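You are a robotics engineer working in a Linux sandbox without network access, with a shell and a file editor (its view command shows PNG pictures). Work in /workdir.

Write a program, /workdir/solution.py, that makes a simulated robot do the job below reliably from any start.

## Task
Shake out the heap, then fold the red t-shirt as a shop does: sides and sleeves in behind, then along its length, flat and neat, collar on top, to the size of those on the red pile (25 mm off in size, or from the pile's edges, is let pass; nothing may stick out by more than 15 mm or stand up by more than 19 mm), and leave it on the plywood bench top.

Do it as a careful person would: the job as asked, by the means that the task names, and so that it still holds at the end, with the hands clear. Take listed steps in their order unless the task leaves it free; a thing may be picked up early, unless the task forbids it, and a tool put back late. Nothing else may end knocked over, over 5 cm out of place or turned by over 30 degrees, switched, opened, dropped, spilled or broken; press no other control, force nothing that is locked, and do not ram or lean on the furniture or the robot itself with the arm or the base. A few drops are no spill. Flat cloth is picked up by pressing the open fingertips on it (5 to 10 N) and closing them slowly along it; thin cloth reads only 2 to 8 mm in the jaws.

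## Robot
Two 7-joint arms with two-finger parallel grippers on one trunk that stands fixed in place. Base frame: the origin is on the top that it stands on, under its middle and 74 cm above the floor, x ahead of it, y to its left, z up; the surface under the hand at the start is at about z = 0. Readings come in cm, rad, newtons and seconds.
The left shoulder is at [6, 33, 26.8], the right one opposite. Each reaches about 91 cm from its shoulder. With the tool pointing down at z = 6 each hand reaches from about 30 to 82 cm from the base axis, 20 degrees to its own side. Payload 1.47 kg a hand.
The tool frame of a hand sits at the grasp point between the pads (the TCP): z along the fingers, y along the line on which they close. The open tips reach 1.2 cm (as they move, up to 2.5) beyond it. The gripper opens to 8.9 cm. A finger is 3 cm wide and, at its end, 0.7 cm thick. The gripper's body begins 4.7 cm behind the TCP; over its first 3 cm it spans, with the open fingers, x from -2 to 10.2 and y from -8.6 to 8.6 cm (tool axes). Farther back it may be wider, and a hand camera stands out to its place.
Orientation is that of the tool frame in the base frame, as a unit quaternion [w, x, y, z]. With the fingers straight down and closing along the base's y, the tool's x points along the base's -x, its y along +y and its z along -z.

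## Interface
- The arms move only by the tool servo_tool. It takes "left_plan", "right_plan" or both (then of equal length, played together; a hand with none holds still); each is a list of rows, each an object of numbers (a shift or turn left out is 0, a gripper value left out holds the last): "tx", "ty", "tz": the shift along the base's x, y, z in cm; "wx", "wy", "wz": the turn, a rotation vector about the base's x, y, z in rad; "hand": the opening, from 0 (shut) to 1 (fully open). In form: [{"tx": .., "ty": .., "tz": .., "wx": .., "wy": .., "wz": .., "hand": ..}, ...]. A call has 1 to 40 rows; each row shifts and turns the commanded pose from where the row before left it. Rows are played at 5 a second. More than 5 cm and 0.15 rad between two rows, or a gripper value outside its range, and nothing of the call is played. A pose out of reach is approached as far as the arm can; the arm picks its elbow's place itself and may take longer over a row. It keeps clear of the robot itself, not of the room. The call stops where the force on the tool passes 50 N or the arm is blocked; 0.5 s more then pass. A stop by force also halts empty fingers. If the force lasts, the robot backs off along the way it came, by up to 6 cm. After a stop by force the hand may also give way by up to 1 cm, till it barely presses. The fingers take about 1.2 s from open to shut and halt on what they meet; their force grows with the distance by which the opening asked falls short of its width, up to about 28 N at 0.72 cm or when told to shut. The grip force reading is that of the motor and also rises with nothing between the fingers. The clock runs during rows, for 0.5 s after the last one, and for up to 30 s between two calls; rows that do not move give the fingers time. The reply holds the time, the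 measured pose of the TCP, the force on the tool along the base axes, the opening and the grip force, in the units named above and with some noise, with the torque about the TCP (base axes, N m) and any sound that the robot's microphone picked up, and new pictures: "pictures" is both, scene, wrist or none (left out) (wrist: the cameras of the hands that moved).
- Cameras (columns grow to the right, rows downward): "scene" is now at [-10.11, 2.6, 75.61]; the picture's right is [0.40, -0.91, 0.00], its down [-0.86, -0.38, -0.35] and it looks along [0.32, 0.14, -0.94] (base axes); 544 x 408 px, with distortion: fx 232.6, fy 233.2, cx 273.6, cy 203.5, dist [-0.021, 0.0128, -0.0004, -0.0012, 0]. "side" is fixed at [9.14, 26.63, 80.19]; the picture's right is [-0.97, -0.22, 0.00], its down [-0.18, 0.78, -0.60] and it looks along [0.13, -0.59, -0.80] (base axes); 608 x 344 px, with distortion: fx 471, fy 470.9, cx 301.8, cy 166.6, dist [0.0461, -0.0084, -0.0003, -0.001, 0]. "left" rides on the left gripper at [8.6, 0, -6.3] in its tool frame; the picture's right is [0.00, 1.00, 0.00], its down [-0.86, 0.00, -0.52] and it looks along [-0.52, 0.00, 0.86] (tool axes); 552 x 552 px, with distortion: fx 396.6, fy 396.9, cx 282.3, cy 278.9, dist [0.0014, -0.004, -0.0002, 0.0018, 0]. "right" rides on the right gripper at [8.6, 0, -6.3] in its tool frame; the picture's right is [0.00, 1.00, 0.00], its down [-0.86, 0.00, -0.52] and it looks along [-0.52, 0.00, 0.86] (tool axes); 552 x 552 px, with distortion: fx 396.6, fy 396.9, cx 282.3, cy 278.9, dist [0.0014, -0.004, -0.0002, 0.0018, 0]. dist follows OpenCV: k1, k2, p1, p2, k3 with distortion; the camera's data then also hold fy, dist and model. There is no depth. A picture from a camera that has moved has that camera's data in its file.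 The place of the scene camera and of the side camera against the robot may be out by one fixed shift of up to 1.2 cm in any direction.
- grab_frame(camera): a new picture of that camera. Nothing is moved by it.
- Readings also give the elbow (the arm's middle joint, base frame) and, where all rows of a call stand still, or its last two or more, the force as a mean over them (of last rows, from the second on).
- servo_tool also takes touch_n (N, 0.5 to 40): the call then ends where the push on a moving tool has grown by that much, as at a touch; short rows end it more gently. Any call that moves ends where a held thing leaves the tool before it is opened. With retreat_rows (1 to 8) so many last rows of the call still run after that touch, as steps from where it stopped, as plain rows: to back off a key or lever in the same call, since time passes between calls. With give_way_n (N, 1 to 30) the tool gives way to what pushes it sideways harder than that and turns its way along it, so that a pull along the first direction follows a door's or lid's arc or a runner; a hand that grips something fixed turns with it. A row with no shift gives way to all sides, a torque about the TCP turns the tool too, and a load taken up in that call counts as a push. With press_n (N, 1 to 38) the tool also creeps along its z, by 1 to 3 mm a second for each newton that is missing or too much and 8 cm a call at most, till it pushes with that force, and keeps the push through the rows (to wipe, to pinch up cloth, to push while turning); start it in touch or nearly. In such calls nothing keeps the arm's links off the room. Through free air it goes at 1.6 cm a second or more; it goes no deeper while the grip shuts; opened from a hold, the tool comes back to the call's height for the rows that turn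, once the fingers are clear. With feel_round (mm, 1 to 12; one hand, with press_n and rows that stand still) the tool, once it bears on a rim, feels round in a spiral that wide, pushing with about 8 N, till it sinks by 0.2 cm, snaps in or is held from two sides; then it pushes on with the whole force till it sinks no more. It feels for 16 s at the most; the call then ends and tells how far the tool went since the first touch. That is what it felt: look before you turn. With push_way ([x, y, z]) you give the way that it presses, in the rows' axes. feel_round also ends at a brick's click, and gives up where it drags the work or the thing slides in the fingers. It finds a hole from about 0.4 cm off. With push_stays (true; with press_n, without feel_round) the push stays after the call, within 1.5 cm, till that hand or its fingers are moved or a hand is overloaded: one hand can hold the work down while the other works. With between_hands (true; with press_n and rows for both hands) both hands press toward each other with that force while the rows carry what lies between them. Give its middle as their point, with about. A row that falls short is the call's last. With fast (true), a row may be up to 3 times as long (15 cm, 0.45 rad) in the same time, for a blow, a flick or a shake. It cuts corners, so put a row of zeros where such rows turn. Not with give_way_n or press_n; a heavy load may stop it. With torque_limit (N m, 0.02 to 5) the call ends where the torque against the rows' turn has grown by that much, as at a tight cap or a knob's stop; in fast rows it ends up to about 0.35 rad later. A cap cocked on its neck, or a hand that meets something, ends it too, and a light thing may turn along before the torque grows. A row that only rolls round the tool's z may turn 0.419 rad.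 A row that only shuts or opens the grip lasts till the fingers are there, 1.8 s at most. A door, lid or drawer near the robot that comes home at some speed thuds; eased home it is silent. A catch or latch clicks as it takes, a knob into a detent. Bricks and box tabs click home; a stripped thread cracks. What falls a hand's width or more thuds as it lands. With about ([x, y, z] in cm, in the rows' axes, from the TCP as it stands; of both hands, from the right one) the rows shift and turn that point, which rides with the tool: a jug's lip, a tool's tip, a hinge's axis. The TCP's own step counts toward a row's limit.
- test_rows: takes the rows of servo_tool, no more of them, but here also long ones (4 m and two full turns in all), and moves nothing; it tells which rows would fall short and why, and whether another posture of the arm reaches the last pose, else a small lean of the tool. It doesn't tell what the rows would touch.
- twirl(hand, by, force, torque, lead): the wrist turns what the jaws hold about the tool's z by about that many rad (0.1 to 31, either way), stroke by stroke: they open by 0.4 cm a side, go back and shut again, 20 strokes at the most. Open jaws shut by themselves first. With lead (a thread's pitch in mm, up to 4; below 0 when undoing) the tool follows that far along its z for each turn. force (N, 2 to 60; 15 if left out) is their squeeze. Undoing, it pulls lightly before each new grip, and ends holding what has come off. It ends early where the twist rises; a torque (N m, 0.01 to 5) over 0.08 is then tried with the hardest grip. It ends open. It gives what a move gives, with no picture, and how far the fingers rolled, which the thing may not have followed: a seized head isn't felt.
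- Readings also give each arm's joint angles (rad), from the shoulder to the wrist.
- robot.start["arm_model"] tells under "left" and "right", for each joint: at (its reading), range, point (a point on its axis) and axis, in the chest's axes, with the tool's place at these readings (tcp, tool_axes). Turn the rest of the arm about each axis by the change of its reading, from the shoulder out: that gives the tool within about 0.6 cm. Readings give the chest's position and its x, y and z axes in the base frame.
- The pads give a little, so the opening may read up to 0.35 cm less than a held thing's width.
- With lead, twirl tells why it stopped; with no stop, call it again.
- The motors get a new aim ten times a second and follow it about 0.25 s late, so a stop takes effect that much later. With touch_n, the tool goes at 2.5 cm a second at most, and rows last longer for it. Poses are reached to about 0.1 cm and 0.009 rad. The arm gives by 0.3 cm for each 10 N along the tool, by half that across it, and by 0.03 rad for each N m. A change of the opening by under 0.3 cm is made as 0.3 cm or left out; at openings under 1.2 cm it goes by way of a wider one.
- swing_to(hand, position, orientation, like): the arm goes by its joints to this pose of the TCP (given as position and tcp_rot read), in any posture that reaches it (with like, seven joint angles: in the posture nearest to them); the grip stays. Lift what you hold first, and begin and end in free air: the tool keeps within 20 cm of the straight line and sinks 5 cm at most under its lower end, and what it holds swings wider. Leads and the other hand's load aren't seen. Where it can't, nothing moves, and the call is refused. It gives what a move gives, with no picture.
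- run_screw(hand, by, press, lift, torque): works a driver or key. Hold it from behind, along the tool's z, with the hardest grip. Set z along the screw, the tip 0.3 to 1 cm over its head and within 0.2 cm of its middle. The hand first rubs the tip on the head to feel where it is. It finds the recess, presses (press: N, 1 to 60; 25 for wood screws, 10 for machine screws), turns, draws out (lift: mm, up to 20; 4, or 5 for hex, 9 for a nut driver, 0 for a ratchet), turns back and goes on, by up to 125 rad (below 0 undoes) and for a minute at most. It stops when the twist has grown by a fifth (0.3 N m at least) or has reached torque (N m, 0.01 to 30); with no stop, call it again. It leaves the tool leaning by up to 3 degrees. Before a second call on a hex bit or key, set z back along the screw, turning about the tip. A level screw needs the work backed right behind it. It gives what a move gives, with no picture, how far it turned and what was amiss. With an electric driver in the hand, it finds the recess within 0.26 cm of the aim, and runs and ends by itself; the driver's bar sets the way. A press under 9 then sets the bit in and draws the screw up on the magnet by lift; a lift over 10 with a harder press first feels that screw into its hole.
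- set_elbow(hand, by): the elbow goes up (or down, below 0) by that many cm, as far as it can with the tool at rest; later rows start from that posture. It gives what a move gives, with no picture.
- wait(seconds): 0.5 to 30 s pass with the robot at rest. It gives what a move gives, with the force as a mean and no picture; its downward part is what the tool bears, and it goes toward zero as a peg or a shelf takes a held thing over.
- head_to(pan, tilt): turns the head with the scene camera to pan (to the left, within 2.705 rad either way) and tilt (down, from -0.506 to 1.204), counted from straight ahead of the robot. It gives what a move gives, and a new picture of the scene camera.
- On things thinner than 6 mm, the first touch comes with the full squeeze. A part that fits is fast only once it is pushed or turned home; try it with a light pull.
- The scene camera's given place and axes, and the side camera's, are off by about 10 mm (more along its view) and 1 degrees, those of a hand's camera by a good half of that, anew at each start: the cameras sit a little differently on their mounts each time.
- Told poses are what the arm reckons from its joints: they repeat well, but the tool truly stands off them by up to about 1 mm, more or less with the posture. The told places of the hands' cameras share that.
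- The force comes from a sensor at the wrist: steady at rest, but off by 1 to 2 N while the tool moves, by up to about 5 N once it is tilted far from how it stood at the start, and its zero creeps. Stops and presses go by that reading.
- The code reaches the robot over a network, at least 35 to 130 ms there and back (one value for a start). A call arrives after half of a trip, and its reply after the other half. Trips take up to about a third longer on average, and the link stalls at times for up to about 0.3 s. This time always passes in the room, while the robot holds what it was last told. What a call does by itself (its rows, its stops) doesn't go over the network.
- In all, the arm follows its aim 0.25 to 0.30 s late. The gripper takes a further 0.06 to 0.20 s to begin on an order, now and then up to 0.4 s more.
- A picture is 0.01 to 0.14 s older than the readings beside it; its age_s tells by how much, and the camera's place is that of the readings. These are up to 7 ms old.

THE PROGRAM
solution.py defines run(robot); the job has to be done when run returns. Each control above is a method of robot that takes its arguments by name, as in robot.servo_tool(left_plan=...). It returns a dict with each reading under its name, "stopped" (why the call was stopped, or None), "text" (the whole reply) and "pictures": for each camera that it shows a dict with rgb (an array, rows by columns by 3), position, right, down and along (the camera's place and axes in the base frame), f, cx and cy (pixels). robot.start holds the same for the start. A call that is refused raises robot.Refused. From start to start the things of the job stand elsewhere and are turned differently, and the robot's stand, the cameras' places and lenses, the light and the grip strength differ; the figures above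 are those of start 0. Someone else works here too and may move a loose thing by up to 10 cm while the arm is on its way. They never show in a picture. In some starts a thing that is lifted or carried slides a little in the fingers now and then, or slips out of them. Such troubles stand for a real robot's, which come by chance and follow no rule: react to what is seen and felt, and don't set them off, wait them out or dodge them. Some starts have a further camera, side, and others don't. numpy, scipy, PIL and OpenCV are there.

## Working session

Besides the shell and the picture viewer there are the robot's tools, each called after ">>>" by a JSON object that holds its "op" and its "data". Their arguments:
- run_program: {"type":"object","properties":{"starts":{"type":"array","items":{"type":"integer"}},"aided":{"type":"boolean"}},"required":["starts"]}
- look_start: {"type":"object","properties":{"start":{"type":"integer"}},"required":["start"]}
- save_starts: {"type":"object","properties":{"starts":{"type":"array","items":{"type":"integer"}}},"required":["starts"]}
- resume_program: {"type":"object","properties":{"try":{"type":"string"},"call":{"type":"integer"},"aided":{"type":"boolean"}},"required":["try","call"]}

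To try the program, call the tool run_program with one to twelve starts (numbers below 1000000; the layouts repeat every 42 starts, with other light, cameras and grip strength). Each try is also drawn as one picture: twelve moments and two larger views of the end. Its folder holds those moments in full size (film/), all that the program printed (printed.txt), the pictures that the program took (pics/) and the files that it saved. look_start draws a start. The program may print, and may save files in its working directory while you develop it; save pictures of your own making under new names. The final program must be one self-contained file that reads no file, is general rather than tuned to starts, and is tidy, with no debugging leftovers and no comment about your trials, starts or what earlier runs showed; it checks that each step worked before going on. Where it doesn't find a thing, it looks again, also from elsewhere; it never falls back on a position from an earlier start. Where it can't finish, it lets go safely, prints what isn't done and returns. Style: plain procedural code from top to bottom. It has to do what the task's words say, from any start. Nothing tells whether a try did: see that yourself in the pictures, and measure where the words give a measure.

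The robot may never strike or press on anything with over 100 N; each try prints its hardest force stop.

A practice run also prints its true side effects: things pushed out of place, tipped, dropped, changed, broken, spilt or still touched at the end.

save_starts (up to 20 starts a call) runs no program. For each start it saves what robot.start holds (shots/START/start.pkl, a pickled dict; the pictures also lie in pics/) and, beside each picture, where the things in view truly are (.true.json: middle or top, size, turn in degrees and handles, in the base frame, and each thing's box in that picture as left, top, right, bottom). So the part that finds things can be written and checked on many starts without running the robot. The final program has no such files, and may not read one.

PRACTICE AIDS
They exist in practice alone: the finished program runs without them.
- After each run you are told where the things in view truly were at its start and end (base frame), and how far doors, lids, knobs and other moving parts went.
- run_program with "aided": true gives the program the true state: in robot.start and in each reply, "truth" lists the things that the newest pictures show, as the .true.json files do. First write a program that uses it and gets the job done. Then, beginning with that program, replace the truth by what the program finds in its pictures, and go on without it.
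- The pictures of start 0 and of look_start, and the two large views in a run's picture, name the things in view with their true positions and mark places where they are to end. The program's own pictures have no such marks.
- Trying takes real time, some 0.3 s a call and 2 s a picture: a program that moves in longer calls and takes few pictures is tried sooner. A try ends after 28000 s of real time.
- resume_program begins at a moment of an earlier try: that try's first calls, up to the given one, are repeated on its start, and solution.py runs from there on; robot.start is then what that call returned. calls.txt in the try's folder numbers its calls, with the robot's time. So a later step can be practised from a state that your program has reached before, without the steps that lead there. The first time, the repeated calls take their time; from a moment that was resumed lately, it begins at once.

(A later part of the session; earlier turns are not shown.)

```bash
cd /workdir; cat dev/patch_full.py; cat dev/mm.sh dev/mk.sh dev/x_full.py dev/ed.py; cat dev/devhead.py; cat dev/neck5.py
```

```text
exec(open('/workdir/dev/patch_survey.py').read())
_S={'last':'heap','n':0,'w':int(os.environ.get('W',1)),'looks':0}
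def find_basket(robot,near):
    look_closely(robot,near,near[2]); return near,_b['axis']
_full=np.r_[CUT, CUT[-2:0:-1].conj()]
def _frames():
    f=sys._getframe(1); d={}
    while f: d.setdefault(f.f_code.co_name,f.f_locals); f=f.f_back
    return d
def _shape():
    F=_frames(); m,f=ROOM['middle']+1.5*SIDE[ROOM['collar']],ROOM['lay_end']
    if 'take_lowest' in F:
        c=F['take_lowest']; t=c['travel']; d=t/abs(t); n=c['start']+4*d
        return [n,n+25*d+12j*d,n+25*d-12j*d]
    if 'take_trailing' in F:
        c=F['spread']; s,y=c['side'],c['y']
        return [26+1j*(y+23*s),26+1j*(y-23*s),55+1j*(y-10*s),55+1j*(y+23*s)]
    if 'shake_by_ends' in F:
        y=F['shake_by_ends']['y']; w=_S['w']
        if os.environ.get('HEM')=='1': return np.array([f+37j,f-5+37j,f-10+24j,24+24j,24-23j,f-10-24j,f-5-37j,f-37j])+1j*y
        if os.environ.get('HEM')=='2': return np.array([f+35j*w,f-36+8j*w,f-18-14j*w,f-15-35j*w,f-35j*w])+1j*y
        t=np.exp(1j*w*np.radians(139))
        P=(_full-(25-6.4j*w))*t+1j*y; P+=26-P.real.min()
        return np.clip(P.real,12,f)+1j*P.imag
    if 'shake_by_hem' in F:
        P=26+68.7-_full+1j*between(0.0, ROOM['free'], 28.0)
        return np.clip(P.real,12,f)+1j*P.imag
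    if 'lay_spread' in F:
        w=SIDE[ROOM['collar']]
        P=50+1j*m+(_full-34.3)*1j*w
        return np.clip(P.real,22.5,f)+1j*P.imag
    if 'lay_strip' in F:
        w=SIDE[ROOM['collar']]; f=F['lay_strip']['far'].real
        P=f-14.2+1j*m+(_full-34.3)*1j*w
        return np.clip(P.real,f-28.5,f)+1j*P.imag
    if 'fold_length' in F:
        c=F['fold_length']; _S['pack']=c['fold']-(c['travel']-18.5)*c['along']+1j*np.array([-18.5-14j,-18.5+14j,18.5+14j,18.5-14j]); return _S['pack']
    if 'pat_flat' in F: return _S['pack']
    h=flat(np.array(ROBOT.th['red t-shirt']['centre'])); return h+12*np.exp(1j*np.arange(0,6.2,.7))
def merged(pictures,quality,points):
    P=(np.array(_shape())-flat(points[0,0]))*4
    m=np.zeros(points.shape[:2],np.uint8); cv2.fillPoly(m,[np.round(np.c_[P.imag,P.real]).astype(np.int32)],1)
    return m.astype(float)
def seam_depth(*a): return 8.0
def neck_rib(*a):
    _S['looks']+=1
    return 4.0*(_S['looks']>1)
def creases(*a): return 5.0
def relief(pictures,f):
    _S['pat']=_S.get('pat',0)+1
    own=flat(grid(np.arange(-16.5,16.6,.5),np.arange(-12.4,12.5,.5),0)).ravel()
    return f['middle']+f['along']*own, 1+(own.real<4)*(2+0.08*abs(own.imag))*(_S['pat']<2)
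_faults=faults
def faults(f,*a): return _faults(dict(f,collar=1.0,beyond=0,width=a[1]),*a)
def true_front_up(): return None
def log_grip(h): pass
_st=M.servo_tool
def _servo(s,**k):
    if k.get('touch_n') in (2.5,4.5):
        F=_frames(); L=(75 if 'shake_by_ends' in F else 47 if 'shake_by_hem' in F else 64 if 'lift_by_fold' in F else 60 if F['shake']['jaws']==SQUARE else 42)
        n=max(1,int(L-np.linalg.norm(tips('left')-tips('right'))))
        for h in HANDS: k[h+'_plan']=k[h+'_plan'][:n]
    if k.get('touch_n')==7.0:
        for h in HANDS:
            if h+'_plan' in k: k[h+'_plan']=k[h+'_plan'][:5]
    r=_st(s,**k)
    r['pictures']={h:{'rgb':None,'position':tips(h)} for h in HANDS if h+'_plan' in k} if k.get('pictures') in('wrist','both') else {}
    r.pop('truth',None)
    return r
M.servo_tool=_servo
for h in HANDS: ROBOT.r[h+'_grasp_force']=0
_lc=look_closely
def look_closely(*a,**k):
    r=_lc(*a,**k)
    for h in HANDS: ROBOT.r[h+'_grasp_force']=NOW[h+'_grasp_force']=0
    return r
_lr=look_round
def look_round(*a):
    r=_lr(*a)
    for h in HANDS: ROBOT.r[h+'_grasp_force']=NOW[h+'_grasp_force']=0
    return r
if os.environ.get('ROWS'):
    _put=M.put
    def _pp(s,h,p,R,q=None):
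        e,pts=_put(s,h,p,R,q)
        _S[h]=_S.get(h,0)+1
        if DEV['n'] in eval(os.environ['ROWS']) and _S[h]%2==0 and h[0] in os.environ.get('H','lr'):
            log('   row',h[0],np.round(p),'fing',np.round(R[:,2],1),'cam',np.round(R[:,0],1),'q',np.round(s.r[h+'_joint angles'],1),'model',np.round(posture(h,np.array(p),R)[2],1),round(float(posture(h,np.array(p),R)[1])),round(e,1))
        return e,pts
    M.put=_pp
#!/bin/bash
cd /workdir; for s in "$@"; do echo "== $s"; timeout 200 python3 dev/mock.py $s /workdir/dev/patch_full.py 2>&1 | tail -3; grep -E '!!|WARN|MISHAP|ROOMLESS' ${MD:-/tmp/mock}/log.txt | sed "s/'//g" | cut -c1-230| head -${N:-14}; grep '^#' ${MD:-/tmp/mock}/log.txt | tail -1; done
#!/bin/bash
# dev/mk.sh tail.py  -> solution.py with the dev logging
cd /workdir; cat dev/p/0_head.py dev/devhead.py dev/p/[1-8]_*.py "$@" > solution.py
DEV['cap'] = 250
import re
def sub(path, old, new):
    s=open(path).read()
    assert s.count(old)==1, (path, old, s.count(old))
    open(path,'w').write(s.replace(old,new))
def fn(path, name, new):
    s=open(path).read()
    m=re.search(r'^def '+name+r'\(.*?(?=^\n\n(?:def |# ---)|\Z)', s, re.S|re.M)
    assert m, name
    open(path,'w').write(s[:m.start()]+new.strip('\n')+'\n'+s[m.end():])
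C='/workdir/dev/p/5_cloth.py'; S='/workdir/dev/p/3_survey.py'; R='/workdir/dev/p/4_shirt.py'; A='/workdir/dev/p/1_arms.py'; X='/workdir/dev/x_full.py'; E='/workdir/dev/p/2_eyes.py'; H='/workdir/dev/p/0_head.py'; P='/workdir/dev/patch_full.py'
import time as _time, sys as _sys, pickle as _pickle
np.set_printoptions(suppress=True, precision=1, linewidth=200)
DEV = {'n': 0, 'last': {}, 'truth': {}}
def log(*a):
    with open('log.txt', 'a') as f:
        print(*a, file=f)
def truth(name='red t-shirt'):
    for k, v in DEV['truth'].items():
        if k.startswith(name): return v
def _note(r, tag, args=None):
    t = _time.time()
    log(f"#{DEV['n']} [{t-DEV.setdefault('t0',t):5.0f} cpu {_time.process_time():.1f}] {r.get('clock')} {tag} {r.get('stopped') or ''} {'WARN ' + str(DEV['warn']) if DEV.get('warn') else ''} {'SOUND '+str([l for l in r['text'].splitlines() if 'sound' in l or 'heard' in l]) if ('sound' in r['text'] or 'heard' in r['text']) else ''}")
    with open('calls.pkl', 'ab') as f:
        _pickle.dump(dict({k: v for k, v in r.items() if k != 'pictures'}, n=DEV['n'], tag=tag, args=args, pictures={c: {k: v for k, v in p.items() if k != 'rgb'} for c, p in (r.get('pictures') or {}).items()},
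                          ROOM=dict(ROOM) if r.get('pictures') else None), f)
    if args and 'carry' in tag and 'left_plan' in args and 'right_plan' in args: log('      yawed', [round(np.degrees(sum(w['wz'] for w in args[h + '_plan']))) for h in HANDS], 'fingers', [np.round(Rotation.from_quat(np.roll(r[h+'_tcp_rot'], -1)).as_matrix()[:2, 2], 1).tolist() for h in HANDS], 'jaws', [round(np.degrees(np.arctan(np.divide(*Rotation.from_quat(np.roll(r[h+'_tcp_rot'], -1)).as_matrix()[1::-1, 1] + 1e-6)))) for h in HANDS])
    DEV['n'] += 1; DEV['warn'] = {}
    for h in HANDS:
        if h + '_position' not in r: continue
        v = np.r_[r[h + '_joint angles'], r[h + '_grip_width']]
        if h not in DEV['last'] or np.abs(v - DEV['last'][h]).max() > 0.01:
            log(f"    {h[0]} {r[h+'_position']} F {r.get(h+'_mean force', r[h+'_wrist_force'])} w {r[h+'_grip_width']}/{r[h+'_grasp_force']} q {[round(v,1) for v in r[h+'_joint angles']]} el {[round(v) for v in r[h+'_elbow']]} off {np.linalg.norm(posture(h, np.array(r[h+'_position']), Rotation.from_quat(np.roll(r[h+'_tcp_rot'], -1)).as_matrix())[0][2] - r[h+'_elbow']):.0f} tilt {angle(Rotation.from_quat(np.roll(r[h+'_tcp_rot'], -1)).as_matrix()[:,2], -UP):.0f}")
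        DEV['last'][h] = v
    if r.get('pictures'):
        for th in r.get('truth', []):
            DEV['truth'][th['name']] = th
            if th['name'] == 'red t-shirt': log('    T', th['own_corners'], 'neck', th['neck'], 'open', th['lies_open'], 'top', th['top_z'], 'box', th.get('corners') if th['lies_open'] < 0.62 and th['top_z'] < 9 else '', {k: v for k, v in th.items() if k not in ('name', 'own_corners', 'neck', 'lies_open', 'top_z', 'box', 'corners', 'centre')} or '')
            if th['name'].startswith('washing') and th['centre'] != DEV.get('basket'):
                DEV['basket'] = th['centre']; log('    B', th['centre'], th['yaw'], 'tilt', th['tilt'])
class Logged:
    def __init__(s, robot):
        s._r = robot; s.start = robot.start; s.Refused = robot.Refused
        _note(robot.start, 'start')
    def __getattr__(s, name):
        f = getattr(s._r, name)
        def call(**k):
            fr = _sys._getframe(1); names = []
            while fr and fr.f_code.co_name != 'run' and len(names) < 7:
                names.append(fr.f_code.co_name); fr = fr.f_back
            n = len(k.get('left_plan') or k.get('right_plan') or [])
            try: r = f(**k)
            except s.Refused as e:
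                log('REFUSED', name, names, e); raise
            _note(r, f"{name if name != 'servo_tool' else str(n)+'rows'} {'<'.join(x for x in names if x not in ('move', 'call', 'play', 'raise_elbows'))}", k)
            return r
        return call
def log_plan(hand, depth, short, balls, clash, way):
    v = {'walls': (depth.max(), 0.5), 'short': (short.max(), 2.5), 'clash': (clash, 2)}
    for name, (low, high) in ROOM['boxes'].items():
        d = over(BALL_RADII - np.linalg.norm(over(low - balls) + over(balls - high), axis=-1))[..., 3:].max(0)
        v[f'{name}/{d.argmax()+3}'] = d.max(), 1.0
    W = DEV.setdefault('warn', {})
    for k, (x, lim) in v.items():
        if x > lim: W[hand[0] + ' ' + k] = max(round(float(x), 1), W.get(hand[0] + ' ' + k, 0))
    if way[1]: W[hand[0] + ' long'] = 1
def log_grip(hand):
    if not truth(): return
    d = np.linalg.norm(np.array(truth()['own_corners']) - tips(hand), axis=1)
    log('  grip', hand, ['H0', 'H1', 'S1', 'S0'][d.argmin()], round(d.min(), 1))
def true_front_up():
    if not truth(): return None
    c = np.array(truth()['own_corners'])
    return np.cross(c[1] - c[0], np.array(truth()['neck']) - c[:2].mean(0))[2] > 0
exec(open('/workdir/dev/tops.py').read().split("if __name__")[0])
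RIB=np.array([[61.3+4.2j,60.2+1.5j,60.2-1.5j,61.3-4.2j]])
def band(pictures,origin,turn,gap=1.9):
    out=[-9]
    for p in pictures:
        l,on,r=beside_seams(p,origin,turn,RIB,1.5,0.25,gap)
        out.append(np.median(np.nan_to_num(np.minimum(l,r)-on,nan=-1.),axis=1).max())
    return round(float(max(out)),1)
for d in sorted(sum([glob.glob('/workdir/runs/'+a+'_start*') for a in sys.argv[1].split()],[])):
    try: calls=open_run(d)
    except Exception: continue
    s=d.split('/')[-1]
    for k,r in enumerate(calls[:-1]):
        if not('look_down' in r['tag'] and r['pictures'] and r['T']): continue
        nxt=[c for c in calls[k+1:k+4] if 'set_elbow' not in c['tag']]
        at_call(calls,k); ROOM.update(r['ROOM']); log=lambda *a:None
        ps=[p for c,p in r['pictures'].items() if c in HANDS]
        if re.search('find_shirt<(shake_by|shake_out<|lay_strip|fold_length|pat_flat|fold_sides|lay_down)',r['tag']) and len(ps)==2:
            sh=shirt_in(ps)
            if not sh: continue
            if 'shake' in r['tag']:
                if read_shoulders(sh) is None: continue
                f=max(DEV['finds'][-6:],key=lambda f:f[0]); o,t=f[1]
                c=flat(np.array(r['T']['own_corners'])); face=((c[2]-c[3])/t).imag<0
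            else:
                try: ROOM.setdefault('collar','left'); m=measure(sh)
                except Exception as e: continue
                collar=1.0*(OUTLINE.real>65.5); o,t,fits=settle(sh,collar,m['middle']+m['along']*(m['length']/2-68.2),m['along']); face=f"collar {m['collar']:.2f} creases {m['creases']:.1f}"
            print(s,k,r['tag'].split('<')[2],face,[round(float(neck_rib(ps,o,t,sd)),1) for sd in (1,-1)],band(ps,o,t),band(ps,o,t,1.6))
```

```bash
cd /workdir; grep -n -E "basket|pile \{|set down|MISHAP|  B " runs/029_start43/log.txt | cut -c1-220 | head -50; for s in 49 51 54 57 58 59 61 62; do echo == $s; grep -E "basket at|set down|  pile \{" runs/029_start$s/log.txt | cut -c1-150; done
```

```text
5:    B [34.3, 27.9, 4.3] -176.0 tilt 0
27:  bench 74.0 [-95.  42.] False heap [ 17.7 -10.8   0. ] 1664 pile [ 20.9 -71.7   0. ] 4529 basket [30.8 28.4  0. ]
42:  pile {'middle': [22.1, -70.4, 0.0], 'axis': [1.0, 0.1, 0.0], 'length': 35.4, 'width': 28.1, 'top': 4.2} 
43:  basket {'middle': [34.38, 27.88, 0.0], 'axis': [1.0, 0.06, 0.0], 'length': 29.95, 'width': 22.88, 'top': 8.0} 
45:#11 [   50 cpu 1.2] 26.2 3rows look_closely<find_basket<move_basket<prepare   
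48:#12 [   53 cpu 1.3] 27.7 4rows look_closely<find_basket<move_basket<prepare   
51:  basket at 0.91 [34.7 28.2  0. ] 3.0 [34.3, 27.9, 4.3]
52:  basket choices [55.7, 51.3, 100.5, 100.3, 16.5, 16.1, 6.6, 0.3] right way [[35.0, 17.0, 6.0], [41.0, 13.0, 9.0], [50.0, 4.0, 9.0], [55.0, -7.0, 9.0], [55.0, -19.0, 9.0], [55.0, -32.0, 9.0], [55.0, -44.0, 12.0], [55.
53:#13 [   55 cpu 1.4] 29.8 6rows carry_basket<move_basket<prepare   
57:#14 [   57 cpu 1.5] 31.3 4rows carry_basket<move_basket<prepare   
59:#15 [   60 cpu 1.5] 34.3 12rows carry_basket<move_basket<prepare   
61:#16 [   62 cpu 1.5] 36.0 1rows carry_basket<move_basket<prepare   
63:#17 [   74 cpu 1.6] 41.9 22rows carry_basket<move_basket<prepare   
65:#18 [   79 cpu 1.6] 44.2 10rows carry_basket<move_basket<prepare stopped in row 8 (right hand): the force on the tool changed by as much as was asked; the commanded pose now lies on the row's line, as far along as the
67:  set down at [ 22.2 -70.3   4.6]
68:#19 [   83 cpu 1.6] 47.5 6rows carry_basket<move_basket<prepare   
70:#20 [   88 cpu 1.7] 49.2 4rows look_closely<find_basket<move_basket<prepare   
74:    B [21.8, -70.0, 9.0] -177.0 tilt 0
75:#21 [   93 cpu 1.7] 51.4 4rows look_closely<find_basket<move_basket<prepare   
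78:  basket at 0.78 [ 22.4 -70.    4.6] 3.0 [21.8, -70.0, 9.0]
90:MISHAP the fingers did not catch the shirt
286:MISHAP the sides did not fold in neatly
290:#81 [ 4052 cpu 13.4] 291.6 5rows look_closely<find_basket<move_basket<tidy_up   
293:#82 [ 4055 cpu 13.5] 293.1 4rows look_closely<find_basket<move_basket<tidy_up   
296:  basket at 0.76 [ 22.5 -70.3   4.6] 3.0 [21.8, -70.0, 9.0]
297:  basket choices [51.9, 51.6, 96.9, 96.7, 22.2, 18.4, 6.7, 0.6] right way [[23.0, -81.0, 11.0], [29.0, -79.0, 15.0], [39.0, -73.0, 15.0], [48.0, -65.0, 15.0], [55.0, -56.0, 16.0], [55.0, -44.0, 16.0], [55.0, -32.0, 1
298:#83 [ 4058 cpu 13.9] 295.2 5rows carry_basket<move_basket<tidy_up   
302:#84 [ 4060 cpu 13.9] 296.7 4rows carry_basket<move_basket<tidy_up   
304:#85 [ 4064 cpu 13.9] 299.8 12rows carry_basket<move_basket<tidy_up   
306:#86 [ 4067 cpu 13.9] 301.4 1rows carry_basket<move_basket<tidy_up   
308:#87 [ 4072 cpu 14.0] 303.6 25rows carry_basket<move_basket<tidy_up stopped in row 8 (right hand): the held thing left the tool; the commanded pose is now the measured one  
310:MISHAP a move stopped in row 8 (right hand): the held thing left the tool
311:#88 [ 4076 cpu 14.0] 305.8 5rows move_basket<tidy_up   
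313:#89 [ 4081 cpu 14.1] 308.1 4rows look_closely<find_basket<move_basket<tidy_up   
317:    B [34.0, -64.6, 8.8] -167.0 tilt 0
318:#90 [ 4085 cpu 14.1] 310.4 4rows look_closely<find_basket<move_basket<tidy_up   
321:  basket at 0.37 [ 35.1 -64.5   0. ] 12.0 [34.0, -64.6, 8.8]
322:  basket choices [46.7, 46.4, 91.9, 91.7, 20.5, 16.7, 7.0, 1.7] right way [[37.0, -75.0, 6.0], [42.0, -72.0, 15.0], [50.0, -64.0, 15.0], [56.0, -55.0, 16.0], [57.0, -45.0, 16.0], [57.0, -33.0, 16.0], [57.0, -22.0, 16
323:#91 [ 4088 cpu 14.3] 312.8 4rows carry_basket<move_basket<tidy_up   
327:#92 [ 4090 cpu 14.3] 314.4 4rows carry_basket<move_basket<tidy_up   
329:#93 [ 4095 cpu 14.3] 317.1 12rows carry_basket<move_basket<tidy_up stopped in row 10 (right hand): the force on the tool changed by as much as was asked; the commanded pose now lies on the row's line, as far along as
331:MISHAP the basket's rim was missed
332:#94 [ 4100 cpu 14.3] 320.0 5rows move_basket<tidy_up   
334:#95 [ 4104 cpu 14.3] 321.7 5rows look_closely<find_basket<move_basket<tidy_up   
338:    B [34.1, -64.7, 8.9] -166.0 tilt 0
339:#96 [ 4107 cpu 14.4] 323.2 4rows look_closely<find_basket<move_basket<tidy_up   
342:  basket at 0.36 [ 31.6 -63.    0. ] 15.0 [34.1, -64.7, 8.9]
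343:  basket choices [40.5, 40.2, 86.9, 86.7, 20.0, 16.1, 6.7, 1.7] right way [[34.0, -73.0, 6.0], [39.0, -71.0, 15.0], [47.0, -64.0, 15.0], [53.0, -55.0, 16.0], [57.0, -45.0, 16.0], [57.0, -34.0, 16.0], [57.0, -23.0, 16
344:#97 [ 4110 cpu 14.6] 324.8 4rows carry_basket<move_basket<tidy_up   
348:#98 [ 4112 cpu 14.6] 326.3 4rows carry_basket<move_basket<tidy_up   
== 49
  pile {'middle': [19.9, -67.7, 0.0], 'axis': [1.0, 0.3, 0.0], 'length': 35.2, 'width': 27.9, 'top': 4.2} 
  basket at 0.9 [42.  15.8  0. ] 10.0 [41.5, 15.5, 4.3]
  set down at [ 19.9 -67.8   5.7]
  basket at 0.92 [ 19.  -68.    4.4] 10.0 [19.2, -67.4, 9.0]
  basket at 0.9 [ 18.3 -67.5   4.4] 10.0 [19.2, -67.4, 9.0]
  set down at [42.1 15.8  0.3]
  basket at 0.87 [43.4 17.   0. ] 10.0 [42.8, 16.6, 4.9]
== 51
  pile {'middle': [18.4, -64.1, 0.0], 'axis': [1.0, -0.0, 0.0], 'length': 35.6, 'width': 28.1, 'top': 4.6} 
  basket at 0.93 [48.8 26.5  0. ] -2.0 [47.8, 26.0, 4.3]
  set down at [ 18.4 -64.1   4.5]
  basket at 0.77 [ 17.8 -63.5   4.5] -2.0 [17.7, -63.7, 9.0]
  basket at 0.82 [ 17.8 -63.5   4.5] -2.0 [17.7, -63.7, 9.0]
  set down at [48.8 26.5  0.9]
  basket at 0.92 [49.4 27.6  0. ] -2.0 [48.5, 27.1, 4.7]
== 54
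  pile {'middle': [17.1, -60.2, 0.0], 'axis': [1.0, -0.2, 0.0], 'length': 34.8, 'width': 27.6, 'top': 5.4} 
  basket at 0.78 [29.8 30.8  0. ] 0.0 [29.6, 30.3, 4.3]
  set down at [ 17.2 -60.2   4.7]
  basket at 0.67 [ 16.9 -59.9   4.7] 0.0 [17.3, -59.5, 9.0]
  basket at 0.66 [ 16.9 -59.6   4.7] 0.0 [17.3, -59.5, 9.0]
  set down at [29.9 30.8  0.7]
  basket at 0.78 [30.2 32.   0. ] 0.0 [17.3, -59.5, 9.0]
== 57
== 58
  pile {'middle': [37.4, 34.4, 0.0], 'axis': [1.0, 0.1, 0.0], 'length': 35.0, 'width': 27.9, 'top': 3.4} 
  basket at 0.92 [ 28.4 -55.9   0. ] 5.0 [27.7, -56.4, 4.3]
  set down at [37.4 34.3  5.2]
  basket at 0.89 [35.5 35.6  3.9] 5.0 [36.1, 35.0, 9.0]
  basket at 0.9 [35.5 35.6  3.9] 5.0 [36.1, 35.0, 9.0]
  set down at [ 28.4 -55.9  -0.4]
  basket at 0.88 [ 29.2 -54.4   0. ] 5.0 [29.4, -55.3, 4.8]
== 59
  pile {'middle': [12.7, -61.1, 0.0], 'axis': [1.0, -0.3, 0.0], 'length': 35.6, 'width': 28.1, 'top': 4.6} 
  basket at 0.96 [37.1 19.8  0. ] -4.0 [36.0, 19.2, 4.3]
  set down at [ 12.8 -61.1   4.5]
  basket at 0.75 [ 12.4 -61.4   4.5] -4.0 [11.6, -60.7, 9.0]
  basket at 0.74 [ 12.4 -61.4   4.5] -4.0 [11.6, -60.7, 9.0]
  set down at [37.3 19.8  0.4]
  basket at 0.9 [37.6 19.8  0. ] -4.0 [36.5, 20.4, 4.8]
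== 61
== 62
  pile {'middle': [14.7, -64.9, 0.0], 'axis': [1.0, 0.0, 0.0], 'length': 36.0, 'width': 28.2, 'top': 2.6} 
  basket at 0.62 [34.1 27.   0. ] 20.0 [34.7, 27.1, 4.3]
  set down at [ 14.7 -64.9   4.7]
  basket at 0.58 [ 16.7 -63.5   4.7] 20.0 [14.9, -64.3, 9.0]
  basket at 0.58 [ 16.1 -64.4   4.7] 20.0 [14.9, -64.3, 9.0]
  set down at [34.2 27.   0.4]
  basket at 0.62 [32.2 27.3  0. ] 20.0 [14.9, -64.3, 9.0]grep: runs/029_start57/log.txt: No such file or directory
grep: runs/029_start61/log.txt: No such file or directory
```

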